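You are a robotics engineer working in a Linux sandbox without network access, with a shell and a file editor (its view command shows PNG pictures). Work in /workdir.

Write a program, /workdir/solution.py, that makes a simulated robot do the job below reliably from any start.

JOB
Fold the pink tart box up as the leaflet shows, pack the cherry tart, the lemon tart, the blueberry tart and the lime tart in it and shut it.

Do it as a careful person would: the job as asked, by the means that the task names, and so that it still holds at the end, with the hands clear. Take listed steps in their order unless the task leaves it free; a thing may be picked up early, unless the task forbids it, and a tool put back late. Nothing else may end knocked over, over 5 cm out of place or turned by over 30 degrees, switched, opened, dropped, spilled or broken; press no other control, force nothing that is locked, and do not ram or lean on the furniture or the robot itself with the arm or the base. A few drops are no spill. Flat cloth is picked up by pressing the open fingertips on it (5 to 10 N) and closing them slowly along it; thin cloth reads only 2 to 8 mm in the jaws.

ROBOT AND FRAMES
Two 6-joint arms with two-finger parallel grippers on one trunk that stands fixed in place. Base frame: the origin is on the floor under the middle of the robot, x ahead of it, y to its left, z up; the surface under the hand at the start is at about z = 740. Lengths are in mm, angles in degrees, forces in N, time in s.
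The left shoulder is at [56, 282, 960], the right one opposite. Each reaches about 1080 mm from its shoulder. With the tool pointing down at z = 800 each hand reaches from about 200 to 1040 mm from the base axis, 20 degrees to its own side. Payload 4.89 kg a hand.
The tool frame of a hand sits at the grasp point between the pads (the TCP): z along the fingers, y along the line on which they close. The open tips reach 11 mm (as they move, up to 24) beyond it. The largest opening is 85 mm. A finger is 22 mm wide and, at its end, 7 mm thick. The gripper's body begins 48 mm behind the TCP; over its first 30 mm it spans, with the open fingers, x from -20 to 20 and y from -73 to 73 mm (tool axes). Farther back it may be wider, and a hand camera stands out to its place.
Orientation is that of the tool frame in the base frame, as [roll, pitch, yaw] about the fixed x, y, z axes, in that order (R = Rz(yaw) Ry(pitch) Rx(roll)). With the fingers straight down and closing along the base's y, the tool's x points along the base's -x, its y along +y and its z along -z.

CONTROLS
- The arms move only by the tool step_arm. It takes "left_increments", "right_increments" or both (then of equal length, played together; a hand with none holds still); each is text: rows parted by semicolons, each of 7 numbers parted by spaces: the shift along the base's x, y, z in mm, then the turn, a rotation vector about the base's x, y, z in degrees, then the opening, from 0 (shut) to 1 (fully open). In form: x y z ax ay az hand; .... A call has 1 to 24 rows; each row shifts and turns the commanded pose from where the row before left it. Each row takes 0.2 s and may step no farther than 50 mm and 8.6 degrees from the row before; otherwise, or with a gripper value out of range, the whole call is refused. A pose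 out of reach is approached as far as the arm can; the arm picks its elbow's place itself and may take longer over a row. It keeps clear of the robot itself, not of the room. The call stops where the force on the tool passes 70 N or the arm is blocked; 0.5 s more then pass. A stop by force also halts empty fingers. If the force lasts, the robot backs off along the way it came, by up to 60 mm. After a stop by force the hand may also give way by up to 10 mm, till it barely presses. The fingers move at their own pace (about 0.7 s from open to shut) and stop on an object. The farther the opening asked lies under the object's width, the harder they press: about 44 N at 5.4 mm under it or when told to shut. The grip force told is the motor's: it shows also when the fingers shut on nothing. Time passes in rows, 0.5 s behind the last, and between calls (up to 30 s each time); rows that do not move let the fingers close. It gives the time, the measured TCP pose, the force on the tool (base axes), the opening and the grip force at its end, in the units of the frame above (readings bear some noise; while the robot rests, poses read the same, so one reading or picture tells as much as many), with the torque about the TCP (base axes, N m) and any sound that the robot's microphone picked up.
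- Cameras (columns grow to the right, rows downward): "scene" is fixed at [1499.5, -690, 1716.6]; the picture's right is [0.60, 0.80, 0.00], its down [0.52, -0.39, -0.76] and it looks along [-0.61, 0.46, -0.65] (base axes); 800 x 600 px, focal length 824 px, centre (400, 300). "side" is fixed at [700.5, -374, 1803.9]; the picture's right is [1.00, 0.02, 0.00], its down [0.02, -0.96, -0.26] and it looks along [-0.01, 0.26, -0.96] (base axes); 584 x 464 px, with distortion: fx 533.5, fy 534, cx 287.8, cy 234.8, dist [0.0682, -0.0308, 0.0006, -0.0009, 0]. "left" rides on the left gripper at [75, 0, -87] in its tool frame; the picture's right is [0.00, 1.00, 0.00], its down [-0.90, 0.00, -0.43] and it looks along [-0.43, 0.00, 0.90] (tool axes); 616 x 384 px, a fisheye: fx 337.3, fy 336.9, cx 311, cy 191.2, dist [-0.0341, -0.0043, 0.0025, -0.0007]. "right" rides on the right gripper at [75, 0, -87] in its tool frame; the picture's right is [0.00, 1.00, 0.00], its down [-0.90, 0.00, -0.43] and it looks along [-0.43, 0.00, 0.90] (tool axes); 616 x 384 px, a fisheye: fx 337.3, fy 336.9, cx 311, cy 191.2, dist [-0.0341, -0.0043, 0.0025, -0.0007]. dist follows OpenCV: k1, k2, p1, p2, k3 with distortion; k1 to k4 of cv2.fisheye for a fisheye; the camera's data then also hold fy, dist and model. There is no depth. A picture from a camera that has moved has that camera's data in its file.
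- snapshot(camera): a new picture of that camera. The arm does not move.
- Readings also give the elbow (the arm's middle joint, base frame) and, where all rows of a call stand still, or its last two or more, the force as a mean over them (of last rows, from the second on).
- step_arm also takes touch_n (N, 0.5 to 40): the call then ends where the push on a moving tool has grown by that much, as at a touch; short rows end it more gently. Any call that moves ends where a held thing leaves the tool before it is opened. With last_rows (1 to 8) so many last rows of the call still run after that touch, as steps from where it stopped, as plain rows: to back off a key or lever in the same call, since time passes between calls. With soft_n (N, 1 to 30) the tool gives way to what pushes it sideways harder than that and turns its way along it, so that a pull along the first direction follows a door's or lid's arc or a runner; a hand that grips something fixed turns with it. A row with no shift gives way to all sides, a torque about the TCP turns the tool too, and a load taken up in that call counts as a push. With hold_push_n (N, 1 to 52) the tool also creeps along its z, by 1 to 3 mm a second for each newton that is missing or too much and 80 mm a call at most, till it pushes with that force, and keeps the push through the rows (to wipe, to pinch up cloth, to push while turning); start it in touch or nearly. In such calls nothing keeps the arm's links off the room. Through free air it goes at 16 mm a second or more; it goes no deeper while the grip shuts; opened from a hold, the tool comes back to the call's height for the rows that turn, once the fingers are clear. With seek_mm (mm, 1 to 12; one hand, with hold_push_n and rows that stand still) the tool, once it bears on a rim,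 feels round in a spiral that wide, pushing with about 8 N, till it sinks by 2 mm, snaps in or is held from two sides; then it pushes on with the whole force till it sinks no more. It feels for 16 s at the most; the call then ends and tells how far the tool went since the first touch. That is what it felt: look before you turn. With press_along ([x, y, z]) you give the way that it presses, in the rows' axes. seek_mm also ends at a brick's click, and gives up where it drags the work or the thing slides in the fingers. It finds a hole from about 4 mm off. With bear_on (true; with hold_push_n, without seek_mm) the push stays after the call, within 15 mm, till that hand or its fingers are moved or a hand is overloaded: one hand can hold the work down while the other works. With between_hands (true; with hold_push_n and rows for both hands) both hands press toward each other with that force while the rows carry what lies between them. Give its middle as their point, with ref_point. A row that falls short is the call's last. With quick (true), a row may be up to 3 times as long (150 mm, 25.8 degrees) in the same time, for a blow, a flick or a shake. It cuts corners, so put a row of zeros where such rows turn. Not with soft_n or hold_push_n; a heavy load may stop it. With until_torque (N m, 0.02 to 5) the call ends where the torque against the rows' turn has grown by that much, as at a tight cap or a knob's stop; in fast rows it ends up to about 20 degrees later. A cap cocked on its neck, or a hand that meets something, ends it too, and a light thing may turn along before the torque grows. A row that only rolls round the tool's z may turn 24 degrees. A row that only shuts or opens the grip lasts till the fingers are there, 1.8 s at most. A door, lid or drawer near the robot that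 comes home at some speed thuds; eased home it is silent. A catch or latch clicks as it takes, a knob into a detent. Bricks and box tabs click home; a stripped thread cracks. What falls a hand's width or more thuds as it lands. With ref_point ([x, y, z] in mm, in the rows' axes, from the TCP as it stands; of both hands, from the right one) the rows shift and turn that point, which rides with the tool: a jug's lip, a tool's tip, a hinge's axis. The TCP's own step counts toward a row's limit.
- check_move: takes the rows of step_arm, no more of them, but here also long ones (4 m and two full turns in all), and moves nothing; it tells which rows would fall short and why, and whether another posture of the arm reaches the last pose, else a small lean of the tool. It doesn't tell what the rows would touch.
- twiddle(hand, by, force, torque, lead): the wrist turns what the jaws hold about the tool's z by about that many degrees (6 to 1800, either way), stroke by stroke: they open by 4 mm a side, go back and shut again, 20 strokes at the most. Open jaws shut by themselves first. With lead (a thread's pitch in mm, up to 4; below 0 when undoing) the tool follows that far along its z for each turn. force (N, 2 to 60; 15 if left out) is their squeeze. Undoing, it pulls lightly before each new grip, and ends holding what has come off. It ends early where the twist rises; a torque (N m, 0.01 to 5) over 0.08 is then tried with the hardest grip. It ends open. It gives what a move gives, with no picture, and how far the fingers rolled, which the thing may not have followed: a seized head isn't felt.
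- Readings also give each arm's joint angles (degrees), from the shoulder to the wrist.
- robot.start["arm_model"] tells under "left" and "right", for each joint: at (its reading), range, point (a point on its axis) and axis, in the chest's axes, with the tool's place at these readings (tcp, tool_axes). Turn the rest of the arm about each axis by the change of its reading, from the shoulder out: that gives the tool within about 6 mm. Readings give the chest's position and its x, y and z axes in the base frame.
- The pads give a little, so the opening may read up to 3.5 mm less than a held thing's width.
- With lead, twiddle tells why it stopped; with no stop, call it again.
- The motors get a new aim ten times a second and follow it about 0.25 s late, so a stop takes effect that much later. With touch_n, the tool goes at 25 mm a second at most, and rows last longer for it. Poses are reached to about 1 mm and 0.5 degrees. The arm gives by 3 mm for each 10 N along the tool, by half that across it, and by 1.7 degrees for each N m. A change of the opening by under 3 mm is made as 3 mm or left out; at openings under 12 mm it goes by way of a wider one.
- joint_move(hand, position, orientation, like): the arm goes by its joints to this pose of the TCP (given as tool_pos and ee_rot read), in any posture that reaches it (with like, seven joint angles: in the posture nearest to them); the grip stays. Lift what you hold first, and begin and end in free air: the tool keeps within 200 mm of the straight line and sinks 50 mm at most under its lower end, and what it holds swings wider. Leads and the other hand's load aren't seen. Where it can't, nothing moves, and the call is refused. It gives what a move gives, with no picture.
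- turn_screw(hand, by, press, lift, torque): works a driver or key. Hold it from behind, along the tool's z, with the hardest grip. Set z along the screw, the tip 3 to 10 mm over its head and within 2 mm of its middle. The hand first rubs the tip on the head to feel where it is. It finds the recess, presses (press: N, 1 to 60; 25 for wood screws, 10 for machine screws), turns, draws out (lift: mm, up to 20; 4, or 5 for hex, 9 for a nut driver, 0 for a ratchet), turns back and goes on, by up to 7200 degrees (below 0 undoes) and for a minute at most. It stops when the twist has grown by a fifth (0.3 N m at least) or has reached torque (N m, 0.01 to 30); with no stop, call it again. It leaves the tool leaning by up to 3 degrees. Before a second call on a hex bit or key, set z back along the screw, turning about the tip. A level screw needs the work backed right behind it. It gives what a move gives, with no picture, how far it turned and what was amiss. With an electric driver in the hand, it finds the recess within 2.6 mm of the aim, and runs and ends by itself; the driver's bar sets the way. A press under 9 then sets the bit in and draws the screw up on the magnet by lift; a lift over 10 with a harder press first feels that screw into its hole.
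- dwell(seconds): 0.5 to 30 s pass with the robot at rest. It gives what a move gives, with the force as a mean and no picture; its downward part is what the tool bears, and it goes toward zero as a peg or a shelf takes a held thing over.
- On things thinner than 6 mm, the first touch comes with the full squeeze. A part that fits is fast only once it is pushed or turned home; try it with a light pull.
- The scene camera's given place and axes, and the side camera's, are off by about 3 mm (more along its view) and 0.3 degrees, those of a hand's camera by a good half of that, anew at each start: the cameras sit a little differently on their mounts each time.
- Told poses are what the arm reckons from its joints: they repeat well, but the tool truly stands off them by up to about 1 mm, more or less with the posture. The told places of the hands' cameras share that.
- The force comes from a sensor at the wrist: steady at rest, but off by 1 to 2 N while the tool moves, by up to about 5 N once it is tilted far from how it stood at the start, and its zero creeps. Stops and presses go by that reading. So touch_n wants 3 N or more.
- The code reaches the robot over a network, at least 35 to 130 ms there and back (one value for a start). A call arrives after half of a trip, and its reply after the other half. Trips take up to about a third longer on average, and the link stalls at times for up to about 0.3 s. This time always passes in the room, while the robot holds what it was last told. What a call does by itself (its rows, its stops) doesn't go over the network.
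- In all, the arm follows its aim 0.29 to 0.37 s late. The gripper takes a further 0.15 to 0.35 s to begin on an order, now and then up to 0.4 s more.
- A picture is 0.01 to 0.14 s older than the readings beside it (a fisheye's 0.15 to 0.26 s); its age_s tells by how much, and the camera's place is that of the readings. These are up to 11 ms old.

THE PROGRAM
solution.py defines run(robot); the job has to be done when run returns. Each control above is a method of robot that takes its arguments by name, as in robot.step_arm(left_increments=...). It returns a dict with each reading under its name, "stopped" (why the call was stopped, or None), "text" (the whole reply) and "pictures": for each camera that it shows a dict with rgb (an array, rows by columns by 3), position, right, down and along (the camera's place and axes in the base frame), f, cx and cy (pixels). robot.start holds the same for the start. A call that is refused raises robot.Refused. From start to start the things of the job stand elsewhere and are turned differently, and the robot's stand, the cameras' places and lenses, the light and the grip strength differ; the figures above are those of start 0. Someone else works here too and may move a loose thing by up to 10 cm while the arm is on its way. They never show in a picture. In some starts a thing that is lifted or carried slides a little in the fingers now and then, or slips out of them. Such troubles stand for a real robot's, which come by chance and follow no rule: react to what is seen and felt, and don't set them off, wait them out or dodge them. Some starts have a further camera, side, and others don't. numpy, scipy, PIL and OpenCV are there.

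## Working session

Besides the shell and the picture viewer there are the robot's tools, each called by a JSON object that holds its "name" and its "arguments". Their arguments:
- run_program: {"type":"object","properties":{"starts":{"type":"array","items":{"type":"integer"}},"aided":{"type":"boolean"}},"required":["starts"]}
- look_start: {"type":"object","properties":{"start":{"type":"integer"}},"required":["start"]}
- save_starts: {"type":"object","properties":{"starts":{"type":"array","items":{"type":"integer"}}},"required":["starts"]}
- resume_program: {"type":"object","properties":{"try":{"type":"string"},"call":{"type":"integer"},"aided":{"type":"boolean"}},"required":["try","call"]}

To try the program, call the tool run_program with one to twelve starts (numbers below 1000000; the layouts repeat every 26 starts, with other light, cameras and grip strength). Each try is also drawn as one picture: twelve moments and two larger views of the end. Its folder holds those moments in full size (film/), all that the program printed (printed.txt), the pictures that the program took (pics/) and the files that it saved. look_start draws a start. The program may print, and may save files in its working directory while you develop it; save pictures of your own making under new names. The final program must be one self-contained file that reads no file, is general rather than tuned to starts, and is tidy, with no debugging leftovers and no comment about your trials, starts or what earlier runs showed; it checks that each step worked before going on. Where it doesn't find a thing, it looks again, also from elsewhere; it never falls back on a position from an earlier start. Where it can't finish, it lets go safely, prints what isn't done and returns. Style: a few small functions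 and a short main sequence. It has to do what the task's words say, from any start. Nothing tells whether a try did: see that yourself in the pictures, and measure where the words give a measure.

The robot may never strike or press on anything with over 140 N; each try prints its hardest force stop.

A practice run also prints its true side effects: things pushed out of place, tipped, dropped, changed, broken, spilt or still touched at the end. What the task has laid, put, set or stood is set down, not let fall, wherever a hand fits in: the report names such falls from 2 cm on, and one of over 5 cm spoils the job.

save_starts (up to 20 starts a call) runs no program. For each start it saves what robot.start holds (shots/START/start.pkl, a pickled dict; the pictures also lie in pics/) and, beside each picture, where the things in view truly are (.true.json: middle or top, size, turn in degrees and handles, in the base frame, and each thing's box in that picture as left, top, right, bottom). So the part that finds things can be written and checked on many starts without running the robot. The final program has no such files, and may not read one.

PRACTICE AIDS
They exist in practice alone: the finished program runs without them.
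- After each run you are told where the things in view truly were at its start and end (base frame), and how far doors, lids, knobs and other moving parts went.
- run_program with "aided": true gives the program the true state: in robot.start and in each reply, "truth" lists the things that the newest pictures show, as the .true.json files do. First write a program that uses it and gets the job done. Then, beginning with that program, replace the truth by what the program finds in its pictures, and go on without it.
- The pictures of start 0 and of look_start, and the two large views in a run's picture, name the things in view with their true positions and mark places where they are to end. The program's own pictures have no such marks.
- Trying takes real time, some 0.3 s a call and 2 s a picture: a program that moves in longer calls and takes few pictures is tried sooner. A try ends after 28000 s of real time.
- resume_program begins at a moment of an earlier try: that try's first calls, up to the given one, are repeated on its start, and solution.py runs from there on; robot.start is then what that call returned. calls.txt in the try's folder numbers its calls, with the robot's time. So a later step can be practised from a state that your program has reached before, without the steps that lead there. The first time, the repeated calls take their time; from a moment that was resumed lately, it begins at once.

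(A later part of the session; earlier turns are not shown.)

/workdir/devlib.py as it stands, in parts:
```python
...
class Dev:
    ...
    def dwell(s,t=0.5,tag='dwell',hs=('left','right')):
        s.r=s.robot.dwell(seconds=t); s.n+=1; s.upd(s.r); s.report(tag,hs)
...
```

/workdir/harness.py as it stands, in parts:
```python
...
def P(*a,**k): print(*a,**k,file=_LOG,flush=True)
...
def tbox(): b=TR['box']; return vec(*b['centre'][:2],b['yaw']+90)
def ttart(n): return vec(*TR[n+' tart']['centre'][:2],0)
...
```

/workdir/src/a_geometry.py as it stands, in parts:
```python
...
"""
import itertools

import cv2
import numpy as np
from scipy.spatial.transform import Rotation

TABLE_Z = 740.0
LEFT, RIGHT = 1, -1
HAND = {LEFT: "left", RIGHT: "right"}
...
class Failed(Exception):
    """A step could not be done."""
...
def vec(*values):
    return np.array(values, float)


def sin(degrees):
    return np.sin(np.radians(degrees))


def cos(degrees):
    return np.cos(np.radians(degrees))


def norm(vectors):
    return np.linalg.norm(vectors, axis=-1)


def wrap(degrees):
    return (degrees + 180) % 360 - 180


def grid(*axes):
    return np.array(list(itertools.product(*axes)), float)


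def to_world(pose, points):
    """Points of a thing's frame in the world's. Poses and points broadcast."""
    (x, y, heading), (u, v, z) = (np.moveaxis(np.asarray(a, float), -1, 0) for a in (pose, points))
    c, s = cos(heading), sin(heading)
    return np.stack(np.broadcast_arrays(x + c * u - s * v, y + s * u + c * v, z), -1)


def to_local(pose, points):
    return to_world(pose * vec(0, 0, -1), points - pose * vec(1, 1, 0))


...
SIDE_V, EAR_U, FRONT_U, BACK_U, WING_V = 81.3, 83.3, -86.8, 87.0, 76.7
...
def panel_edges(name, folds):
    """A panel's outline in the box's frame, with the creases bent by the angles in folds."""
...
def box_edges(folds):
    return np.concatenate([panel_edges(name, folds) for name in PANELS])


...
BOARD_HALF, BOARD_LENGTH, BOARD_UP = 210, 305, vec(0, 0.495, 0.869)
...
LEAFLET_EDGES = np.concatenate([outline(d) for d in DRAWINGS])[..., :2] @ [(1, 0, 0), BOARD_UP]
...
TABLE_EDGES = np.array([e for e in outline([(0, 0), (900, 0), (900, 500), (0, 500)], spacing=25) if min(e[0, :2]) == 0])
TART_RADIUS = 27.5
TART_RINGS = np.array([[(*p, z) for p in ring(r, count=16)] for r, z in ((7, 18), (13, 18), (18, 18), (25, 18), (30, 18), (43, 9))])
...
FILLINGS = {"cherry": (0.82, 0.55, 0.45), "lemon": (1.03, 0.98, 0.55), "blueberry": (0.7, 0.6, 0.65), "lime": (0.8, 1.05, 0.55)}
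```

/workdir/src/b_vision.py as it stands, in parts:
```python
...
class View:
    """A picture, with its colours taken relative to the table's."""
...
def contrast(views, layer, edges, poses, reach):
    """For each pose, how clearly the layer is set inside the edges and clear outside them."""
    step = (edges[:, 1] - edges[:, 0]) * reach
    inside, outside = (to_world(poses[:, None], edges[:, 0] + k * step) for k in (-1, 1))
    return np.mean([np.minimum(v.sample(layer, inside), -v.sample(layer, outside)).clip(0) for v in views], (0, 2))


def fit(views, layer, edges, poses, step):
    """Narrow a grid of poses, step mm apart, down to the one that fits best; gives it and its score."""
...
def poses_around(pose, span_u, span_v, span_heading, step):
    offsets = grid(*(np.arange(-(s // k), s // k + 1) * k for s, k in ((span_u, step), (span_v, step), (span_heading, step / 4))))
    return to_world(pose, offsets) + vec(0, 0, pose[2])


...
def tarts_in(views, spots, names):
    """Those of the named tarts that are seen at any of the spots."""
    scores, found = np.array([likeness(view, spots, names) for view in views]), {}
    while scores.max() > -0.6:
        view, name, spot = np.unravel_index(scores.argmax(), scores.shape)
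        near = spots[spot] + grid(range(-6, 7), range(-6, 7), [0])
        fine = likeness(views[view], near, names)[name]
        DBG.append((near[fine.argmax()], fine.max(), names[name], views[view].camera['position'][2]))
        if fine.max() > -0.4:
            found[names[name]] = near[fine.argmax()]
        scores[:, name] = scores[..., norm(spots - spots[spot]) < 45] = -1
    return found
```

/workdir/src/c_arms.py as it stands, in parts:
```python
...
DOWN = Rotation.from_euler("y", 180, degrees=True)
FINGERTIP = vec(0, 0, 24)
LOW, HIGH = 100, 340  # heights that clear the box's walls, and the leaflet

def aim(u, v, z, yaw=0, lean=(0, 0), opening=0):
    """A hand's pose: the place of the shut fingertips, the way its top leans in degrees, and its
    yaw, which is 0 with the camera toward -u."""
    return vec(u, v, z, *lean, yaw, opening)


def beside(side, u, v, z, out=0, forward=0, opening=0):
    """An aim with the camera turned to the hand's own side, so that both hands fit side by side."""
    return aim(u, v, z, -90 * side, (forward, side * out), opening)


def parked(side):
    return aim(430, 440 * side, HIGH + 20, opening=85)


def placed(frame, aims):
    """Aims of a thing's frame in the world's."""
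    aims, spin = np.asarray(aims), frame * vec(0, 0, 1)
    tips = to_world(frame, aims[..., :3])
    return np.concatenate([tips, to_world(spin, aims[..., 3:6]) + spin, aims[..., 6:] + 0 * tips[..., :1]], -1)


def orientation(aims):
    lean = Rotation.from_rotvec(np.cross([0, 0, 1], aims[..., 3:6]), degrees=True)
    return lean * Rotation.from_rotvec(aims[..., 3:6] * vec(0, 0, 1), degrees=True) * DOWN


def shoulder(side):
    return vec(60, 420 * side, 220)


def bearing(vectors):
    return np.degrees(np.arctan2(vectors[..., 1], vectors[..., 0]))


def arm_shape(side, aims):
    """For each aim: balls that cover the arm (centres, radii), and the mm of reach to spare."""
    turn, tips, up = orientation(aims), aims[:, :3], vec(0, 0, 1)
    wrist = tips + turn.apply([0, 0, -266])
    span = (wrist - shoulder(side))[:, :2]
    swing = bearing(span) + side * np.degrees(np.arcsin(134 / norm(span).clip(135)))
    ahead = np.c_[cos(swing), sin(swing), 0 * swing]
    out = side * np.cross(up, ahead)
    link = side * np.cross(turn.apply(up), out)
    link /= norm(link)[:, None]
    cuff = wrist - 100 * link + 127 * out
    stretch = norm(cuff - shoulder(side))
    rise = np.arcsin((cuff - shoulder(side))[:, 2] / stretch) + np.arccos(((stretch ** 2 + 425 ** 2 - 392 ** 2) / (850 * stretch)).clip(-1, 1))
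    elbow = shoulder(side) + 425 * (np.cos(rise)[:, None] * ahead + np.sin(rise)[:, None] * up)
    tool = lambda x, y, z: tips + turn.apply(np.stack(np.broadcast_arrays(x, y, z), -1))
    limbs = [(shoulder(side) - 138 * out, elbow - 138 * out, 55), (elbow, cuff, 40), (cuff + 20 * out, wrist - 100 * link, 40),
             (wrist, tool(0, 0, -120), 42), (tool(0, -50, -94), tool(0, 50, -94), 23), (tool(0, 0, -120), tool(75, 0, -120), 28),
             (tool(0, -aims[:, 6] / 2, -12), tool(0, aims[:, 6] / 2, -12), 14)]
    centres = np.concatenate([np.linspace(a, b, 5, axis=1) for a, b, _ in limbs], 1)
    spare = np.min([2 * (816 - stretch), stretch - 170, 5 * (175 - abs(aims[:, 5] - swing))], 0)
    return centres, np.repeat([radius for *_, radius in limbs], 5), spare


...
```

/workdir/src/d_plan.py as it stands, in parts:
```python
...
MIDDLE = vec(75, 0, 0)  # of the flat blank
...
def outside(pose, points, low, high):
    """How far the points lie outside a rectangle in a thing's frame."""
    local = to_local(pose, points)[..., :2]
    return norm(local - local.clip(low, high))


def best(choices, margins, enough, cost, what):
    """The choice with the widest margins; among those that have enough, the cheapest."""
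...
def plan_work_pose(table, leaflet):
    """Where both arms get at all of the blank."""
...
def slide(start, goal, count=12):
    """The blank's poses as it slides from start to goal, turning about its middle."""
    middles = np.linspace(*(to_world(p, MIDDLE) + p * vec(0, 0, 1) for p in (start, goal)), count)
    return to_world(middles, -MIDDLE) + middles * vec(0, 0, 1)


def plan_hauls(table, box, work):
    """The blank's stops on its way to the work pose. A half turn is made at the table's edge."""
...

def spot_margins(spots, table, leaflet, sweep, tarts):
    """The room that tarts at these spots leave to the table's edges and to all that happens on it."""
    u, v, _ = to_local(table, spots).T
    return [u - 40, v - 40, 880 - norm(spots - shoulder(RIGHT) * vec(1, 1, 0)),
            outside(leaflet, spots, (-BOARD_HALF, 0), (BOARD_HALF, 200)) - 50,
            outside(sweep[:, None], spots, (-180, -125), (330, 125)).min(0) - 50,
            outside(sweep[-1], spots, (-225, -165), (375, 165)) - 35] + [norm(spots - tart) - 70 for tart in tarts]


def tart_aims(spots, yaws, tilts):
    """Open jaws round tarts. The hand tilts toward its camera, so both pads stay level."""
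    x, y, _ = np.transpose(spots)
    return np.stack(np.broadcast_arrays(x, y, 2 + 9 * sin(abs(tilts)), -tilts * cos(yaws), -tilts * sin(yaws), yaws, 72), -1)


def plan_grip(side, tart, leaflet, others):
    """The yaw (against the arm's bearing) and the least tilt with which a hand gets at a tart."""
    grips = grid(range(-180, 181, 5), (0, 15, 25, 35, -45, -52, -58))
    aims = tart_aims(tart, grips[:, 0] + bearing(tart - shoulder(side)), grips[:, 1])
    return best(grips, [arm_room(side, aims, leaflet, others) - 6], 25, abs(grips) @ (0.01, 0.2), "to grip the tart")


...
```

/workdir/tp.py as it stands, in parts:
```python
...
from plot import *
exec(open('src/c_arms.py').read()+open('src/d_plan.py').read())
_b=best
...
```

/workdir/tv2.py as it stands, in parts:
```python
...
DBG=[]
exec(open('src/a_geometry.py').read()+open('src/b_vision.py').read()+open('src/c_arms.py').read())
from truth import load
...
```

```bash
cd /workdir && for n in 018 019 020 027 028 037 041; do echo "== $n"; sed -n '/^def run/,$p' runs/${n}_*/solution.py | cut -c1-260; done; sed -n 1,60p runs/019*/log.txt | cut -c1-150 | grep -v touch | tail -32
```

```text
== 018
def run(robot):
    d=Dev(robot); d.n=7
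    d.go(right=[([0,-150,200],RT(-1),0)]); d.snap('right')
    side(d,-1,168); park(d,-1); d.free('left'); park(d,1); d.hold('right',0,-40,RT(-1,10)); side(d,1,168); ear(d,1,1); ear(d,1,-1); park(d,1); d.free('right'); park(d,-1)
    d.hold('left',25,45,RT(1,15),w=30); ear(d,-1,1); ear(d,-1,-1)
    d.snap('right'); front(d,-1)
== 019
def run(robot):
    d=Dev(robot); d.n=52
    d.snap('right'); front(d,-1)
== 020
def run(robot):
    d=Dev(robot); d.n=7; P=d.P; d.P=lambda *a: P(*a) if len(a)>1 and a[1] in('top','rel','nudge','earrel','') else 0
    d.go(right=[([0,-150,200],RT(-1),0)]); d.snap('right')
    side(d,-1,152); park(d,-1); d.free('left'); park(d,1); d.hold('right',0,-40,RT(-1,10)); side(d,1,152); ear(d,1,1); ear(d,1,-1); park(d,1); d.free('right'); park(d,-1)
    d.hold('left',25,45,RT(1,15),w=30); ear(d,-1,1); ear(d,-1,-1); d.P=P
    d.snap('right'); front(d,-1)
== 027
def run(robot):
    d=Dev(robot); d.n=81; s=-1; h='right'; v=-3; z=0
    d.show=('fw','wt','iw','ls')
    d.snap('right'); d.setbox()
    for u in range(-59,-84,-3):
        if d.go('push',right=[([u,v,8],RT(s,8,18),0)]*3,step=4): break
    d.P(d.r['text']); d.P(list(d.r))
    R=RT(s)
    d.go('rel',right=[([-55,v,15],RT(s,0,12),0),([-60,v,75],R,0)]); d.setbox()
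    d.go('',right=[([-82,v,70],R,0)])
    for z in (54,48,42,36): d.go('top',right=[([-83,v,z],R,0)]*3,step=5)
    d.go('up',right=[([-83,v,80],R,0)]); d.snap(h); d.dwell()
    for n in ('inner wall','wall top','front wall','box'): d.P(d.T[n])
== 028
def run(robot):
    d=Dev(robot); d.n=91; s=-1; h='right'; v=-3; z=0
    d.show=('fw','wt','iw','ls')
    d.snap('right'); d.setbox()
    t=d.tip(h); R=d.B.inv()*d.cmd[h][1]
    for k in range(1,6):
        if d.go('push',right=[(t-[2.5*k,0,0],R,0)]*3,step=4): break
    R=RT(s)
    d.go('rel',right=[([-45,v,18],RT(s,0,12),0),([-50,v,75],R,0)]*1+[([-50,v,75],R,0)]*3); d.setbox(); d.cmd[h][:2]=pose(d.r,h)
    d.go('',right=[([-82,v,70],R,0)])
    for z in (54,50,46,40): d.go('top',right=[([-83,v,z],R,0)]*3,step=5)
    d.go('up',right=[([-83,v,80],R,0)]); d.snap(h); d.dwell()
    for n in ('inner wall','wall top'): d.P(d.T[n])
== 037
def run(robot):
    d=Dev(robot); d.n=154
    d.show=('lf','rbe','lbe')
    d.snap('right'); d.setbox()
    R=frame([0,0,-1],[1,0,0]); hinge=A(299.3,-10,0); out=A(1,0,0); L=44.7; z=0
    p=lambda r,z:(hinge+out*(r+11)+[0,0,z],R,0)
    d.go('a90',right=[p((L-1)*cos(a)+1.5*sin(a),z+1.5+(L-1)*(sin(a)-sin(14))) for a in np.linspace(14,90,12)]+[p(-3,35)]*3)
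    d.go('rel',right=[p(38,35),p(38,90)],step=10)
    d.go(right=[([300,-130,120],RT(-1),0),([120,-130,120],RT(-1),0)])
    d.free('left'); d.hold('left',220,45,RT(1,10)); ear(d,-1,1,top=176,th=89,a0=50)
    d.free('left'); d.go(left=[([150,130,110],RT(1),0)]); d.hold('right',220,-40,RT(-1,10)); ear(d,1,1,top=176,th=89,a0=50)
    d.free('right'); d.hold('left',-20,25,RT(1,10),w=0); raise_lid(d)
    d.free('left'); d.report('ready',['left']); shut(d)
== 041
def run(robot):
    d=Dev(robot); d.n=183
    d.snap('right'); d.setbox(); shut(d)
56 lift r[-202.6 -4.8 7.6] w0/11 F[-11 -1 1] | 1 1 1 -90 0 fw=2 lfe=74 ls=62 rfe=73 rs=64 wt=2
57 off r[-210.9 -4.7 2.7] w0/15 F[-0 -0 1] | 1 1 1 -90 0 lfe=74 ls=62 rfe=73 rs=64
58 lift r[-192.0 -4.6 38.1] w0/11 F[-9 -1 2] | 1 1 1 -90 0 fw=9 iw=14 lfe=74 ls=62 rfe=73 rs=64 wt=15
59 off r[-211.2 -4.1 3.1] w0/15 F[0 -1 1] | 1 1 1 -90 0 lfe=74 ls=62 rfe=73 rs=64
60 lift r[-167.8 -4.4 57.7] w0/15 F[-0 -1 0] | 2 1 1 -90 0 lfe=74 ls=62 rfe=73 rs=64 wt=14
61 off r[-211.3 -4.8 2.4] w0/16 F[-0 -0 0] | 2 1 1 -90 0 lfe=74 ls=62 rfe=73 rs=64 wt=14
62 under r[-205.3 -4.6 4.1] w0/15 F[-1 -1 1] | 2 1 1 -90 0 lfe=74 ls=62 rfe=73 rs=64 wt=14
63 a40 r[-171.9 -5.1 40.1] w0/15 F[-9 -3 9] | 7 1 1 -89 0 iw=15 lfe=74 ls=62 rfe=73 rs=64 wt=46
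64 a72 r[-125.6 -4.9 68.1] w0/15 F[-3 0 0] | 7 1 1 -89 0 fw=22 iw=14 lfe=74 ls=62 rfe=73 rs=64 wt=70
65 b85 r[-101.2 -4.8 78.5] w0/15 F[-2 1 1] | 7 1 1 -89 0 fw=36 iw=12 lfe=74 ls=62 rfe=73 rs=64 wt=72
66 b103 r[-77.2 -4.5 77.1] w0/15 F[-2 0 3] | 7 1 1 -89 0 fw=51 iw=12 lfe=83 ls=62 rfe=82 rs=64 wt=77
67 roll50 r[-66.0 -4.3 74.2] w0/14 F[-2 0 4] | 7 1 1 -89 0 fw=59 iw=12 lfe=93 ls=63 rfe=92 rs=64 wt=78
68 roll65 r[-59.6 -4.3 70.9] w0/15 F[1 -1 13] | 7 1 1 -89 0 fw=64 iw=12 lfe=103 ls=64 rfe=102 rs=65 wt=79
69 roll80 r[-55.7 -4.3 65.7] w0/15 F[3 -1 20] | 7 1 1 -89 0 fw=68 iw=13 lfe=114 ls=67 rfe=113 rs=68 wt=81
70 roll90 r[-53.9 -4.2 61.9] w0/11 F[5 -1 22] | 7 1 1 -89 0 fw=69 iw=13 lfe=122 ls=71 rfe=121 rs=73 wt=85
71 roll100 r[-54.5 -3.9 56.7] w0/11 F[4 -2 24] | 7 1 1 -89 0 fw=67 iw=12 lfe=132 ls=80 rfe=129 rs=82 wt=94
72 roll110 r[-55.0 -4.0 54.8] w0/11 F[4 -3 33] | 7 1 1 -89 0 fw=66 iw=12 lfe=135 ls=84 rfe=131 rs=85 wt=96
```

```bash
cd /workdir && cut -c1-140 runs/020*/log.txt | grep -v "touch\|off\|pinch" | head -30; echo; sed -n '/^def run/,$p' runs/026_*/solution.py | cut -c1-250; cut -c1-110 runs/026*/log.txt | head -16; cut -c1-110 runs/028*/log.txt | head -12; cut -c1-150 runs/041*/log.txt | tail -22
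```

```text
17 top r[0.8 -59.6 24.7] w0/11 F[-4 -12 10] | 0 2 1 -90 0 rbe=-22 rfe=-22 rs=145
18 rel r[0.7 -125.8 89.3] w0/17 F[0 -1 -0] | 0 2 1 -90 0 rbe=-8 rfe=-8 rs=74
31 top l[0.1 59.7 25.2] w0/11 F[-2 10 9] | 1 -1 1 -90 0 lbe=-18 lfe=-18 ls=143 rbe=-8 rfe=-8 rs=74
32 rel l[0.4 126.3 88.9] w0/17 F[-0 -0 1] | 1 -1 1 -90 0 lbe=-6 lfe=-6 ls=74 rbe=-8 rfe=-8 rs=74
36 earrel l[114.4 63.2 96.9] w0/18 F[-0 1 0] | 1 -1 1 -90 0 lbe=76 ls=69 rbe=-8 rfe=-8 rs=74
40 earrel l[-113.6 63.5 97.0] w0/17 F[-0 0 -1] | 1 -1 1 -90 0 lbe=76 lfe=77 ls=70 rbe=-8 rfe=-8 rs=74
42 nudge l[-0.1 111.5 94.0] w0/17 F[-0 1 -0] | 1 -1 1 -90 0 lbe=76 lfe=77 ls=74 rbe=-8 rfe=-8 rs=74
51 earrel r[114.0 -63.6 98.2] w0/17 F[0 -1 0] | 1 0 1 -90 0 lbe=76 lfe=77 ls=74 rbe=76 rs=70
55 earrel r[-113.8 -63.1 97.1] w0/16 F[-0 0 0] | 1 0 1 -90 0 lbe=76 lfe=77 ls=74 rbe=76 rfe=76 rs=70
57 nudge r[0.1 -111.2 94.3] w0/17 F[-1 -1 0] | 1 0 1 -90 0 lbe=76 lfe=77 ls=74 rbe=76 rfe=76 rs=75
61 lift r[-202.6 -3.2 7.5] w0/11 F[-10 -2 -0] | 1 -1 1 -90 0 fw=2 lfe=77 ls=74 rfe=76 rs=75 wt=2
63 lift r[-160.7 -3.0 51.6] w0/10 F[-3 -1 2] | 2 -1 1 -90 0 fw=6 iw=14 lfe=77 ls=74 rfe=76 rs=75 wt=58
65 under r[-182.6 -3.6 7.1] w0/17 F[-1 -0 2] | 2 -1 1 -90 0 iw=4 lfe=77 ls=74 rfe=76 rs=75 wt=30
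66 edge r[-158.3 -3.4 21.9] w0/17 F[-2 -1 1] | 2 -1 1 -90 0 fw=8 iw=9 lfe=77 ls=74 rfe=76 rs=75 wt=46
67 a30 r[-137.7 -2.8 52.1] w0/17 F[-2 0 0] | 2 -1 1 -90 0 fw=35 iw=8 lfe=77 ls=74 rfe=76 rs=75 wt=46
68 a60 r[-104.8 -2.7 70.1] w0/17 F[-3 0 1] | 2 -1 1 -90 0 fw=63 iw=8 lfe=80 ls=73 rfe=80 rs=73 wt=45
69 a91 r[-68.6 -3.4 69.1] w0/17 F[-5 -2 6] | 2 -1 1 -90 0 fw=92 iw=7 lfe=105 ls=72 rfe=105 rs=72 wt=44
70 roll75 r[-65.1 -3.3 66.0] w0/17 F[-8 -3 13] | 2 -1 1 -90 0 fw=93 iw=7 lfe=110 ls=74 rfe=110 rs=74 wt=50
71 roll90 r[-63.0 -3.5 61.6] w0/16 F[-7 -3 20] | 2 -1 1 -90 0 fw=92 iw=9 lfe=115 ls=77 rfe=114 rs=77 wt=60
72 roll100 r[-60.9 -3.3 58.1] w0/18 F[-2 -4 20] | 2 -1 1 -90 0 fw=93 iw=12 lfe=120 ls=82 rfe=119 rs=82 wt=66
74 open r[-77.1 -3.3 54.9] w40/0 F[0 -2 5] | 2 -1 1 -90 0 fw=83 iw=11 lfe=107 ls=82 rfe=107 rs=82 wt=76
75 lean r[-78.0 -3.2 47.0] w42/1 F[-1 -0 5] | 2 -1 1 -90 0 fw=80 iw=9 lfe=97 ls=80 rfe=96 rs=80 wt=72

def run(robot):
    d=Dev(robot); d.n=96; s=-1; h='right'; v=-3; z=0
    d.show=('fw','wt','iw')
    d.snap('right'); d.setbox()
    R=RT(s)
    d.free('left'); park(d,1,40); d.setbox()
    d.go('',right=[([-81,v,70],R,0)])
    for z in (56,52,48,44,40): d.go('top',right=[([-77,v,z],R,0)]*3,step=5)
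    d.go('rel',right=[([-78,v,75],R,0),([-78,v,75],R,45),([-78,v,75],R,45),([-78,v,75],R,45),([-80,v,9],R,45)],step=20)
    for w in (20,16,12,8,4,0):
        d.go('pinch%d'%w,right=[([-83,v,9],R,w)]*4)
    d.go('open',right=[([-83,v,9],R,30)]*4+[([-83,v,70],R,30)])
    d.go('up',right=[([-20,-10,90],frame([-.4,0,-1],[0,-1,0]),85)]); d.snap(h); d.snap('scene'); d.dwell()
101 top r[-76.9 -3.0 55.8] w0/17 F[-0 -1 1] | 0 0 2 -94 0 fw=90 iw=106 wt=70
102 top r[-75.6 -2.5 53.9] w0/16 F[0 -0 5] | 0 0 2 -94 0 fw=90 iw=106 wt=70
103 top r[-75.5 -2.3 53.2] w0/17 F[-0 -3 12] | 0 0 2 -94 0 fw=90 iw=106 wt=70
104 top r[-76.0 -2.8 48.2] w0/18 F[-3 -3 14] | -7 -0 1 -94 0 fw=90 iw=106 wt=70
105 top r[-76.0 -2.8 48.2] w0/17 F[-3 -5 24] | -7 -0 1 -94 0 fw=90 iw=106 wt=70
106 rel r[-79.7 -2.7 8.8] w45/0 F[-0 -1 1] | -7 -0 2 -94 0 fw=90 iw=106 wt=70
107 pinch20 r[-83.0 -2.4 8.5] w20/0 F[0 -0 1] | -5 -0 2 -94 0 fw=90 iw=106 wt=70
108 pinch16 r[-83.0 -2.4 8.3] w16/0 F[-0 -0 1] | -3 -0 2 -94 0 fw=90 iw=106 wt=70
109 pinch12 r[-83.0 -2.4 8.3] w12/1 F[-0 -1 0] | -1 -0 2 -94 0 fw=90 iw=106 wt=70
110 pinch8 r[-82.1 -2.9 8.4] w9/4 F[0 -1 1] | 1 -1 2 -94 0 fw=90 iw=109 wt=71
111 pinch4 r[-82.0 -2.8 8.4] w9/21 F[-0 -1 1] | 1 -1 2 -94 0 fw=90 iw=109 wt=71
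112 pinch0 r[-82.0 -2.8 8.4] w9/21 F[-0 -1 1] | 1 -1 2 -94 0 fw=90 iw=109 wt=71
113 open r[-82.4 -3.0 69.4] w30/0 F[0 -0 -0] | 0 -1 2 -94 0 fw=90 iw=107 wt=72
114 up r[-20.0 -9.6 89.0] w85/0 F[-1 -1 -1] | 0 -1 2 -94 0 fw=90 iw=107 wt=72
117 dwell l[37.5 126.0 140.2] w0/17 F[1 0 1] r[-20.3 -9.6 88.8] w85/0 F[-1 -0 -1] | 0 -1 2 -94 0 fw=90 iw=107 
93 push r[-69.9 -4.4 10.7] w0/17 F[27 3 2] | 0 0 1 -92 0 fw=90 iw=108 ls=90 wt=72
94 push r[-70.4 -4.2 10.7] w0/17 F[31 3 2] | -1 -0 1 -92 0 fw=90 iw=107 ls=89 wt=73
95 push r[-72.3 -3.8 10.9] w0/17 F[34 5 1] | -2 -0 1 -93 0 fw=90 iw=106 ls=89 wt=74
96 push r[-74.0 -3.3 10.6] w0/16 F[36 7 0] | -4 -1 1 -93 0 fw=90 iw=106 ls=89 wt=75
97 push r[-75.9 -3.2 10.7] w0/17 F[38 9 0] | -6 -1 1 -94 0 fw=90 iw=105 ls=89 wt=75
98 rel r[-59.6 -3.9 70.3] w0/17 F[0 -1 0] | -5 -1 1 -94 0 fw=90 iw=102 ls=89 wt=77
100 top r[-82.4 -2.6 54.7] w0/17 F[1 -0 3] | 1 0 1 -94 0 fw=90 iw=101 ls=89 wt=78
101 top r[-82.4 -2.5 54.2] w0/15 F[2 -1 10] | 1 0 1 -94 0 fw=90 iw=98 ls=89 wt=81 heard: click, click ('heard'
102 top r[-81.9 -2.7 53.9] w0/11 F[-1 -2 19] | 1 1 1 -94 0 fw=90 iw=98 ls=89 wt=82
103 top r[-80.8 -2.3 53.3] w0/11 F[-2 -5 33] | 1 1 1 -94 0 fw=90 iw=90 ls=89 wt=89
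104 up r[-83.4 -3.0 80.1] w0/17 F[-0 -0 0] | 1 1 1 -94 0 fw=89 iw=90 ls=89 wt=89
106 dwell l[37.3 45.1 3.2] w0/11 F[-15 -2 50] r[-83.4 -3.0 80.2] w0/17 F[-0 -0 -0] | 2 1 1 -94 0 fw=89 iw=90 l
186 stop l[-101.6 0.6 34.6] w0/11 F[-1 -1 0] | 0 0 1 -95 0 lf=50
187 sweep r[239.2 -0.3 136.8] w0/17 F[0 -1 1] | -2 -0 1 -95 0 lf=50
188 sweep r[103.4 -0.0 189.7] w0/11 F[1 -1 0] | -3 1 2 -95 0 l=7 lf=50
189 sweep r[44.4 0.2 179.8] w0/11 F[1 -1 2] | -3 1 2 -94 0 l=21 lf=50
190 sweep r[22.6 0.2 139.6] w0/17 F[1 -1 2] | -3 1 2 -94 0 l=40 lf=50
191 sweep r[48.1 0.1 72.0] w0/17 F[-1 -1 4] | -3 1 1 -94 0 bw=90 l=66 lf=50
192 slide r[47.2 0.1 68.8] w0/17 F[-0 -1 2] | -3 1 1 -94 0 bw=90 l=71 lf=50
193 back l[-136.7 0.3 60.4] w0/11 F[0 0 0] | -4 1 1 -94 0 bw=90 l=71 lf=50
194 tuck l[-116.3 0.6 59.9] w0/11 F[-1 -1 1] r[47.6 0.1 68.8] w0/17 F[1 -0 3] | -4 1 1 -94 0 bw=90 l=70 lf=52
195 tuck l[-107.2 0.6 59.6] w0/11 F[-2 0 0] r[48.5 0.1 70.2] w0/17 F[3 -1 6] | -4 1 1 -94 0 bw=90 l=68 lf=68
196 tuck l[-97.1 0.4 59.2] w0/11 F[-3 0 0] r[48.8 0.1 71.6] w0/17 F[3 -1 9] | -4 1 1 -94 0 bw=90 l=65 lf=83
197 tuck l[-87.3 0.6 59.4] w0/11 F[-4 -1 0] r[49.2 0.0 72.4] w0/18 F[4 -1 11] | -4 1 1 -94 0 bw=90 l=63 lf=97
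198 tuck l[-81.0 0.1 59.3] w0/11 F[-3 -1 0] r[49.0 0.2 72.1] w0/18 F[3 -1 10] | -4 1 1 -94 0 bw=90 l=64 lf=107
199 enter l[-80.9 0.3 59.3] w0/11 F[-2 -0 -0] r[47.3 0.0 68.6] w0/18 F[3 -1 9] | -4 1 1 -94 0 bw=90 l=70 lf=113
200 enter l[-81.3 0.3 59.1] w0/11 F[-3 -1 -0] r[46.8 -0.2 66.2] w0/17 F[3 -0 11] | -4 1 1 -94 0 bw=90 l=73 lf=114
201 enter l[-81.7 0.5 58.7] w0/11 F[-4 -1 -0] r[46.5 -0.3 65.8] w0/17 F[4 -0 16] | -4 1 1 -94 0 bw=90 l=74 lf=114
202 enter l[-82.3 0.6 58.0] w0/11 F[-5 -1 1] r[47.0 -0.2 64.7] w0/11 F[6 -1 21] | -4 1 1 -94 0 bw=89 l=76 lf=113
203 away l[-149.5 0.3 99.4] w0/11 F[-0 -0 -1] | -5 1 1 -94 0 bw=90 l=90
204 over r[-50.7 -0.1 87.0] w0/17 F[0 -1 1] | -5 1 2 -94 0 l=90 lf=90
205 home r[-50.8 0.1 50.1] w0/17 F[1 -1 2] | -5 1 1 -94 0 l=92 lf=88
209 dwell l[-149.7 0.2 99.5] w0/11 F[-0 -1 -1] r[-51.1 -0.1 150.2] w0/17 F[0 -1 1] | -5 1 2 -94 0 l=92 lf=88
210 dwell l[-149.7 0.2 99.5] w0/11 F[-1 -1 -1] r[-51.2 -0.1 150.2] w0/16 F[0 -1 1] | -5 1 2 -94 0 l=92 lf=88
```

```bash
cd /workdir && cat runs/048*/log.txt runs/049*/log.txt runs/050*/log.txt | grep -v "File\|raise\|travel\|Failed\|calls\|\^\|self\.\|rig\." | cut -c1-220 | tail -42
```

```text
64 1.1s w64.5/0.1 [0.0, 0.0, 0.0] z0 [-0.3  2.2 -1.3] [55.0, 55.0, 21.0]
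58 4.5s w58.5/0.0 [0.1, 0.1, 0.0] z0 [-0.3  2.1 -1.4] [55.0, 55.0, 21.0]
55 4.9s w55.2/0.1 [0.0, 0.1, 0.0] z0 [-0.3  2.3 -1.5] [55.0, 55.0, 21.0]
52 4.8s w51.5/0.9 [1.4, 1.0, 1.2] z0 [-0.4  2.4 -0.6] [55.0, 55.0, 21.0]
up 4.6s w51.2/0.7 [0.9, 0.5, 1.2] z25 [-0.7  2.  -2.6] [55.0, 55.0, 21.0]
down 4.6s w51.2/1.1 [0.1, 0.8, 1.2] z1 [ 0.9  1.9 -0.8] [55.0, 55.0, 21.0]
49 4.6s w48.8/2.0 [2.1, 1.8, 2.0] z0 [ 0.5  2.4 -0.7] [55.0, 55.0, 21.0]
up 4.7s w48.8/2.0 [1.3, 2.4, 2.1] z25 [ 0.3  2.4 -1.3] [55.0, 55.0, 21.0]
down 4.6s w48.8/2.2 [1.7, 1.9, 1.6] z0 [ 0.2  2.  -2. ] [55.0, 55.0, 21.0]
open 4.8s w72.8/0.0 [0.1, 0.2, 0.2] z0 [ 0.6  1.8 -1.3] [55.0, 55.0, 21.0]
Traceback (most recent call last):

[ 184.875   -166.625    -45.09375] 0.36577517 [ 734.13120266 -137.80271515  -40.46875   ] 0.056723684
20 mv r[425.3 -181.6 21.4] w52/1.1 F[0 -0 -1] stopped in row 1 (right hand): the held thing left the tool; the commanded pose is now the measured one
cherry|[0. 0.]| w59.2/0.0 z0| w55.2/0.1 z0| w53.6/1.0 z0|lift w51.7/1.1 z20STOP|down w51.7/0.9 z0|open w72.4/0.1 z0|[0. 0. 0.]
lemon|[0. 0.]| w59.6/0.0 z0| w55.6/0.0 z0| w50.8/1.8 z0|lift w50.4/1.2 z25|down w50.4/1.5 z1|open w72.4/0.0 z0|[0. 0. 0.]
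41 mv r[844.0 -709.1 2.6] w60/0.7 F[-1 -0 0] stopped in row 1 (right hand): the held thing left the tool; the commanded pose is now the measured one
blueberry|[0. 0.]| w59.2/0.0 z0| w55.2/0.1 z0| w60.3/0.7 z0STOP|lift w50.8/0.5 z24|down w50.8/0.5 z0|open w71.5/0.0 z0|[-1.  1.  0.]
52 mv r[1046.0 -553.1 5.9] w52/1.0 F[-1 0 0] stopped in row 1 (right hand): the held thing left the tool; the commanded pose is now the measured one
lime|[ 0. 25.]| w58.8/0.1 z0| w54.7/0.5 z0| w51.9/1.0 z1STOP|lift w51.9/0.7 z25|down w51.9/0.8 z1|open w72.0/0.0 z0|[0. 0. 0.]
Traceback (most recent call last):

Traceback (most recent call last):

Traceback (most recent call last):
cat: 'runs/048*/log.txt': No such file or directory
```

```bash
cd /workdir && cp -r src src_old && python3 - <<'E'
import re
def sub(f,a,b):
    s=open('src/'+f).read(); assert a in s,(f,a); open('src/'+f,'w').write(s.replace(a,b))
sub('a_geometry.py','import itertools\n','import contextlib\nimport itertools\n')
sub('b_vision.py',"        DBG.append((near[fine.argmax()], fine.max(), names[name], views[view].camera['position'][2]))\n",'')
s=open('src/c_arms.py').read()
s=s[:s.index('def arm_shape')]+'''def swing(side, aims):
    """The bearing of the plane in which the arm bends."""
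    span = (aims[:, :3] + orientation(aims).apply(WRIST) - shoulder(side))[:, :2]
    return bearing(span) + side * np.degrees(np.arcsin(134 / norm(span).clip(135)))


def unwound(side, aims):
    """The aims, with whole turns added to their yaws so that these lie in the wrist's range."""
    aims = np.array(aims)
    aims[:, 5] -= 360 * np.round((aims[:, 5] - swing(side, aims)) / 360)
    return aims


def arm_shape(side, aims):
    """For each aim: balls that cover the arm (centres, radii), and the mm of reach to spare."""
    turn, tips, up, plane = orientation(aims), aims[:, :3], vec(0, 0, 1), swing(side, aims)
    wrist = tips + turn.apply(WRIST)
    ahead = np.c_[cos(plane), sin(plane), 0 * plane]
    out = side * np.cross(up, ahead)
    link = side * np.cross(turn.apply(up), out)
    link /= norm(link)[:, None]
    cuff = wrist - 100 * link + 127 * out
    stretch = norm(cuff - shoulder(side))
    bend = np.arccos(((stretch ** 2 + 425 ** 2 - 392 ** 2) / (850 * stretch)).clip(-1, 1))
    rise = np.arcsin((cuff - shoulder(side))[:, 2] / stretch) + bend
    elbow = shoulder(side) + 425 * (np.cos(rise)[:, None] * ahead + np.sin(rise)[:, None] * up)
    tool = lambda x, y, z: tips + turn.apply(np.stack(np.broadcast_arrays(x, y, z), -1))
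    limbs = [(shoulder(side) - 138 * out, elbow - 138 * out, 55), (elbow, cuff, 40),
             (cuff + 20 * out, wrist - 100 * link, 40), (wrist, tool(0, 0, -120), 42),
             (tool(0, -50, -94), tool(0, 50, -94), 23), (tool(0, 0, -120), tool(75, 0, -120), 28),
             (tool(0, -aims[:, 6] / 2, -12), tool(0, aims[:, 6] / 2, -12), 14)]
    centres = np.concatenate([np.linspace(a, b, 5, axis=1) for a, b, _ in limbs], 1)
    spare = np.min([2 * (816 - stretch), stretch - 170, 5 * (175 - abs(wrap(aims[:, 5] - plane)))], 0)
    return centres, np.repeat([radius for *_, radius in limbs], 5), spare


def board_gap(leaflet, points):
    local = to_local(leaflet, points)
    up = (local @ BOARD_UP).clip(0, BOARD_LENGTH)[..., None] * BOARD_UP
    return norm(local - up - local.clip(-BOARD_HALF, BOARD_HALF) * vec(1, 0, 0))


def arm_room(side, aims, leaflet, obstacles=()):
    """For each aim, the mm to spare before the arm runs out of reach or meets the leaflet or an obstacle."""
    centres, radii, spare = arm_shape(side, aims.reshape(-1, 7))
    gaps = board_gap(leaflet, centres)
    if len(obstacles):
        gaps = np.minimum(gaps, KDTree(obstacles).query(centres, distance_upper_bound=120)[0] - 2)
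    return np.minimum(spare, (gaps - radii).min(1)).reshape(aims.shape[:-1])


def arms_apart(left_aims, right_aims):
    (left, radii, _), (right, _, _) = arm_shape(LEFT, left_aims), arm_shape(RIGHT, right_aims)
    return (norm(left[:, :, None] - right[:, None]) - radii - radii[:, None]).min((1, 2))


def above(side, pose, height):
    """The aim raised to a height, and drawn in as far as the arm's reach asks."""
    if height <= pose[2]:
        return pose
    inward = aim(*(shoulder(side) - pose[:3])[:2], 0)
    poses = pose + aim(0, 0, height - pose[2]) + np.outer(np.arange(0, 0.4, 0.004), inward)
    return poses[np.argmax(arm_shape(side, poses)[2] > 10)]
'''
s=s.replace("FINGERTIP = vec(0, 0, 24)\n","FINGERTIP = vec(0, 0, 24)  # from the TCP\nWRIST = vec(0, 0, -266)  # from the fingertip\n")
open('src/c_arms.py','w').write(s)
sub('a_geometry.py','from scipy.spatial.transform','from scipy.spatial import KDTree\nfrom scipy.spatial.transform')
s=open('src/d_plan.py').read()
s=s[:s.index('def plan_grip')]+'''def plan_grip(side, tart, leaflet, obstacles):
    """The yaw (against the arm's bearing) and the least tilt with which a hand gets at a tart."""
    grips = grid(range(-180, 181, 5), (0, 15, 25, 35, -45, -52, -58))
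    aims = tart_aims(tart, grips[:, 0] + bearing(tart - shoulder(side)), grips[:, 1])
    return best(grips, [arm_room(side, aims, leaflet, obstacles) - 6], 25, abs(grips) @ (0.01, 0.2), "to grip the tart")


def gripping(side, spots, grip):
    return tart_aims(spots, grip[0] + bearing(spots - shoulder(side)), grip[1])


def plan_spot(rig, name, grip, sweep):
    """A place out of the way where the right hand can set a tart down."""
    spots = to_world(rig.table, grid(range(45, 800, 10), range(45, 560, 10), [0]))
    aims = gripping(RIGHT, spots, grip)
    margins = spot_margins(rig, spots, sweep) + [norm(spots - tart) - 70 for tart in rig.other_tarts(name)]
    margins += [arm_room(RIGHT, aims, rig.leaflet, rig.obstacles(name)) - 5, arms_apart(parked(LEFT)[None], aims) - 30]
    return best(spots, margins, 15, norm(spots - rig.tarts[name]) / 100, "to put the tart aside")


def plan_route(side, start, goal, leaflet, obstacles):
    """Aims that carry a tart by way of one corner: round the leaflet, and as low as the obstacles allow."""
    start, goal = unwound(side, [start, goal])
    corners = (start + goal) / 2 + grid(*[range(-200, 201, 40)] * 2, *[[0]] * 5)
    routes = np.concatenate([np.linspace(a, b, 15, axis=1) for a, b in ((start, corners), (corners, goal))], 1)
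    near = norm(routes[..., None, :2] - obstacles[:, :2]) < 45 + 0.6 * obstacles[:, 2].clip(0, 50)
    routes[..., 2] += (near * obstacles[:, 2]).max(2, initial=8) + 9
    routes[..., 6] = start[6]
    margins = [arm_room(side, routes, leaflet)[:, 3:-3].min(1), board_gap(leaflet, routes[..., :3]).min(1) - TART_RADIUS]
    cost = (norm(np.diff(routes[..., :3], axis=1)) * routes[:, 1:, 2]).sum(1) / 2000
    return best(routes, margins, 25, cost, "to carry the tart")
'''
s=s.replace('''def spot_margins(spots, table, leaflet, sweep, tarts):''','def spot_margins(rig, spots, sweep):').replace('to_local(table, spots).T','to_local(rig.table, spots).T').replace('outside(leaflet, spots','outside(rig.leaflet, spots').replace(' + [norm(spots - tart) - 70 for tart in tarts]','')
open('src/d_plan.py','w').write(s)
E
cat > src/e_rig.py <<'E'


# ---------------------------------------------------------------- the robot

class Rig:
    """The robot, and what it knows of the things on the table."""

    def __init__(self, robot):
        self.robot, self.reading = robot, robot.start
        self.aims = {side: parked(side) for side in HAND}
        self.holder = None  # the hand that bears on the box
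        self.camera_shift = np.zeros(3)  # of the right hand's camera, in the tool's axes
        self.table = self.leaflet = self.box = self.stops = None
        self.tarts, self.folds = {}, {}
        for side in HAND:
            self.take_measured_aim(side)

    @property
    def frame(self):
        """The box's frame, turned about while the lid points at the robot."""
        return self.box + vec(0, 0, 180) * (abs(wrap(self.box[2] - self.table[2])) > 110)

    def other_tarts(self, name):
        return [tart for other, tart in self.tarts.items() if other != name]

    def obstacles(self, name=None):
        """Points on the raised card and on all tarts but the named one."""
        card = to_world(self.box, box_edges(self.folds)[:, 0])
        return np.concatenate([card[card[:, 2] > 10]] + [tart + TART_RINGS[4, ::2] for tart in self.other_tarts(name)])

    def read(self, side, what):
        return np.array(self.reading[f"{HAND[side]}_{what}"], float)

    def turn(self, side):
        return Rotation.from_euler("xyz", self.read(side, "ee_rot"), degrees=True)

    def tip(self, side):
        return self.read(side, "tool_pos") + self.turn(side).apply(FINGERTIP) - vec(0, 0, TABLE_Z)

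    def force(self, side):
        """The force on a hand, in the box's axes."""
        return to_local(self.frame * vec(0, 0, 1), self.read(side, "contact_force"))

    def take_measured_aim(self, side):
        top = self.turn(side).apply([0, 0, -1])
        lean = np.degrees(top[:2] / np.sinc(np.arccos(min(top[2], 1)) / np.pi))
        pose = aim(*self.tip(side), 0, lean, self.aims[side][6])
        pose[5] = -(orientation(pose).inv() * self.turn(side)).as_rotvec(degrees=True)[2]
        self.aims[side] = unwound(side, [pose])[0]

    def move(self, side, aims, step=35, **options):
        """Take one hand through aims in the world's frame. Tells whether a touch ended the move."""
        path = [self.aims[side]]
        for goal in unwound(side, aims):
            change = goal - path[-1]
            count = int(np.ceil(max(1, norm(change[:3]) / step, norm(change[3:6]) / 7)))
            path += [np.append(pose[:6], goal[6]) for pose in np.linspace(path[-1], goal, count + 1)[1:]]
        path = np.array(path)
        turns = orientation(path)
        rows = np.c_[np.diff(path[:, :3] - turns.apply(FINGERTIP), axis=0),
                     (turns[1:] * turns[:-1].inv()).as_rotvec(degrees=True), path[1:, 6] / 85]
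        for first in range(0, len(rows), 24):
            hands = {side: rows[first:first + 24]}
            if not options and self.holder != -side:  # without rows the other hand would give up its push
                hands[-side] = 0 * hands[side] + aim(0, 0, 0, opening=self.aims[-side][6] / 85)
            self.reading = self.robot.step_arm(**options, **{
                f"{HAND[hand]}_increments": ";".join(" ".join(f"{value:.4f}" for value in row) for row in batch)
                for hand, batch in hands.items()})
            self.aims[side] = path[first + len(hands[side])]
            short = "out of reach" in self.reading["text"]
            if short or self.reading["stopped"]:
                for hand in hands:
                    self.take_measured_aim(hand)
                if short or "touch_n" not in options:
                    raise Failed(f"the {HAND[side]} arm stopped: {self.reading['stopped'] or 'out of reach'}")
                return True
        return False

    def work(self, side, aims, step=35, **options):
        """The same, for aims in the box's frame."""
        return self.move(side, placed(self.frame, aims), step, **options)

    def set_jaws(self, side, opening):
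        self.move(side, [np.append(self.aims[side][:6], opening)] * 3)

    def rise(self, side, height=LOW):
        """Lift a hand. A press leaves its aim deeper than it was told, so the aim is then read anew."""
        pose = self.aims[side]
        if self.holder == side:
            self.holder = None
            self.move(side, [pose + aim(0, 0, z) for z in [6, 12, 20] + [height + 16 - pose[2]] * 4])
            self.take_measured_aim(side)
        elif pose[2] < height - 10:
            self.move(side, [above(side, pose, pose[2] + 20), above(side, pose, height)])

    def travel(self, side, goal, height=LOW):
        """Go up, across and down to an aim in the world's frame."""
        self.rise(side, height)
        height = max(height, self.aims[side][2], goal[2])
        self.move(side, [above(side, self.aims[side], height), *[above(side, goal, height)] * 2,
                         above(side, goal, min(height, goal[2] + 15)), goal], 40)

    def approach(self, side, goal, height=LOW):
        """The same, for an aim in the box's frame."""
        self.travel(side, placed(self.frame, goal), height)

    def park(self, *sides):
        for side in sides:
            if norm(self.aims[side] - parked(side)) > 1:
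                self.travel(side, parked(side))

    def wait(self, seconds=0.5):
        self.reading = self.robot.dwell(seconds=seconds)

    def look(self, *cameras):
        self.wait()
        pictures = {camera: dict(self.robot.snapshot(camera=camera)["pictures"][camera]) for camera in cameras}
        if "right" in pictures:
            pictures["right"]["position"] = self.turn(RIGHT).apply(self.camera_shift) + pictures["right"]["position"]
        return [View(picture) for picture in pictures.values()]
E
cat > src/f_find.py <<'E'


# ---------------------------------------------------------------- finding things

VIEWPOINTS = [[(150, 150, 0), (400, 100, 45)], [(600, 200, 0), (150, 100, 70)], [(650, 50, 60), (300, 250, -30)]]


def look_round(rig):
    """Yields ever more pictures of the table, taken from one place after another."""
    views = []
    rig.park(LEFT)
    for places in VIEWPOINTS:
        for u, v, yaw in places:
            rig.travel(RIGHT, above(RIGHT, placed(rig.table, aim(u, v, 0, yaw, opening=85)), HIGH))
            views += rig.look("right")
        yield views
        views += rig.look("scene")


def find_tarts(rig, rounds, names):
    spots = to_world(rig.table, grid(range(20, 1000, 6), range(20, 620, 6), [0]))
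    spots = spots[(np.minimum(*(norm(spots - shoulder(side)) for side in HAND)) < 1170)
                  & (outside(rig.leaflet, spots, (-BOARD_HALF, 0), (BOARD_HALF, 500)) > 10)
                  & (outside(rig.box, spots, (-EAR_U, -SIDE_V), (EAR_U, SIDE_V)) > 0)]
    for views in rounds:
        found = tarts_in(views, spots, names)
        if len(found) == len(names):
            return found
    raise Failed("not all tarts were found")


def survey(rig):
    """Find the table, the blank, the leaflet and the tarts, and choose where to fold."""
    rig.park(LEFT, RIGHT)
    first = rig.look("scene", "left", "right")
    rig.table, _ = fit(first, "bright", TABLE_EDGES, poses_around(vec(300, -200, 0), 260, 400, 64, 24), 24)
    rounds = look_round(rig)
    for views in rounds:
        rig.table, table = fit(first + views, "bright", TABLE_EDGES, poses_around(rig.table, 200, 200, 24, 24), 24)
        middle, left = (to_world(rig.table, [440, v, rig.table[2]]) for v in (230, 400))
        rig.box, box = fit(first + views, "pink", box_edges({})[::2], poses_around(middle, 260, 230, 180, 32), 32)
        rig.leaflet, leaflet = fit(first[1:] + views, "pink", LEAFLET_EDGES, poses_around(left, 320, 130, 24, 16), 16)
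        if table > 0.15 and box > 0.08 and leaflet > 0.04:
            rig.tarts = find_tarts(rig, itertools.chain([views], rounds), list(FILLINGS))
            rig.stops = plan_hauls(rig.table, rig.box, plan_work_pose(rig.table, rig.leaflet))
            return
    raise Failed("the table, the blank or the leaflet was not found")


def overview(rig, side=RIGHT):
    """The right hand's picture of the box from above one of its sides."""
    rig.rise(RIGHT)
    rig.park(LEFT)
    rig.travel(RIGHT, above(RIGHT, placed(rig.frame, beside(side, 75, 50 * side, 0, opening=85)), 190))
    return rig.look("right")


def fit_box(rig, views):
    pose, score = fit(views, "pink", box_edges(rig.folds), poses_around(rig.box, 120, 120, 24, 12), 12)
    if score < 0.04:
        raise Failed("the box was not found")
    return pose


def locate_box(rig):
    views = overview(rig)
    rig.box = fit_box(rig, views)
    return views


def true_up(rig):
    """The camera's error turns with the hand, so two pictures of the box half a turn apart tell it."""
    first, second = (fit_box(rig, overview(rig, side)) for side in (LEFT, RIGHT))
    if norm(first - second) > 20:
        raise Failed("the box has moved")
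    rig.camera_shift += rig.turn(RIGHT).inv().apply((first - second) * vec(0.5, 0.5, 0))
    rig.box = (first + second) / 2


def confirm(rig, folds):
    """Take note of new folds, if the panels are no longer seen where they were."""
    views, before = overview(rig), rig.folds
    rig.folds = {**before, **folds}
    rig.box = fit_box(rig, views)
    for name in folds:
        was, now = (contrast(views, "pink", panel_edges(name, f), rig.box[None], 3)[0] for f in (before, rig.folds))
        P('confirm', name, '%.2f %.2f' % (was, now), 'err', (to_local(rig.box, tbox())[:2].round(1), wrap(tbox()[2] - rig.box[2]).round(1)) if 'box' in TR else '')
        if was > 0.12 + now:
            rig.folds = before
            raise Failed(f"the {name} is not folded")
E
cat > src/g_tarts.py <<'E'


# ---------------------------------------------------------------- the tarts

def hover_over(rig, side, name):
    """Bring a hand over a tart, following it if it has been moved. Gives the grip for it."""
    for _ in range(4):
        tart = rig.tarts[name]
        grip = plan_grip(side, tart, rig.leaflet, rig.obstacles(name))
        rig.travel(side, above(side, gripping(side, tart, grip), LOW), 190)
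        seen = tarts_in(rig.look(HAND[side]), tart + grid(*[range(-120, 121, 6)] * 2, [0]), list(rig.tarts))
        P('hover', name, grip, {n: (p - ttart(n))[:2].round(1) for n, p in seen.items() if n + ' tart' in TR})
        if name not in seen:
            rig.tarts = find_tarts(rig, look_round(rig), list(rig.tarts))
            continue
        rig.tarts.update(seen)
        if norm(seen[name] - tart) < 15:
            return grip
    raise Failed(f"the {name} tart was not found")


def squeeze(rig, side):
    """Close the jaws on a tart in gentle steps. As it gives, the robot may take it for lost and stop."""
    for opening in (58, 54, 50, 50):
        if opening < rig.read(side, "gripper_width") - 2:
            with contextlib.suppress(Failed):
                rig.set_jaws(side, opening)
            rig.wait()
    if rig.read(side, "finger_force") < 0.3:
        raise Failed("there is no tart in the jaws")


def carry(rig, side, name, grip, goal):
    """Pick a tart up and set it down with the hand at the goal."""
    start = gripping(side, rig.tarts[name], grip)
    route = plan_route(side, start, goal, rig.leaflet, rig.obstacles(name))
    rig.move(side, [above(side, start, start[2] + z) for z in (60, 24, 24)], 25)
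    if rig.move(side, [start], 6, touch_n=3) and rig.tip(side)[2] > start[2] + 4:
        raise Failed(f"a finger came down on something at the {name} tart")
    squeeze(rig, side)
    route = np.array([*route, route[-1], goal + aim(0, 0, 10), goal, goal])
    route[:, 6] = rig.aims[side][6]
    while len(route):
        with contextlib.suppress(Failed):
            rig.move(side, route, 22)
        route = route[len(route) - norm(route[::-1, :3] - rig.tip(side)).argmin():]
        squeeze(rig, side)
    rig.set_jaws(side, goal[6])
    rig.rise(side)
    rig.tarts[name] = vec(*goal[:2], 0)


def put_aside(rig, name):
    """Move a tart off the way of the blank and the hands. Once the blank is in place, fetch it if it is far."""
    stops = [rig.box] + rig.stops
    sweep = np.concatenate([[rig.box]] + [slide(*leg) for leg in zip(stops, stops[1:])])
    margins = spot_margins(rig, rig.tarts[name][None], sweep)
    if np.min(margins[-2:] if rig.stops else margins[-3:]) < -6:
        rig.park(LEFT)
        grip = hover_over(rig, RIGHT, name)
        carry(rig, RIGHT, name, grip, gripping(RIGHT, plan_spot(rig, name, grip, sweep), grip))
E
python3 - <<'E'
f='/workdir/src/d_plan.py'; s=open(f).read()
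a=s[s.index('    return [u - 40'):s.index('def tart_aims')]
s=s.replace(a,'''    return [u - 40, v - 40, outside(rig.leaflet, spots, (-BOARD_HALF, 0), (BOARD_HALF, 200)) - 50,
            880 - norm(spots - shoulder(RIGHT) * vec(1, 1, 0)),
            outside(sweep[:, None], spots, (-180, -125), (330, 125)).min(0) - 50,
            outside(sweep[-1], spots, (-225, -165), (375, 165)) - 35]


''')
s=s.replace('''    middles = np.linspace(*(to_world(p, MIDDLE) + p * vec(0, 0, 1) for p in (start, goal)), count)
''','''    goal = vec(*goal[:2], start[2] + wrap(goal[2] - start[2]))
    middles = np.linspace(*(to_world(p, MIDDLE) + p * vec(0, 0, 1) for p in (start, goal)), count)
''')
open(f,'w').write(s)
E
```

```text
(no output)
```

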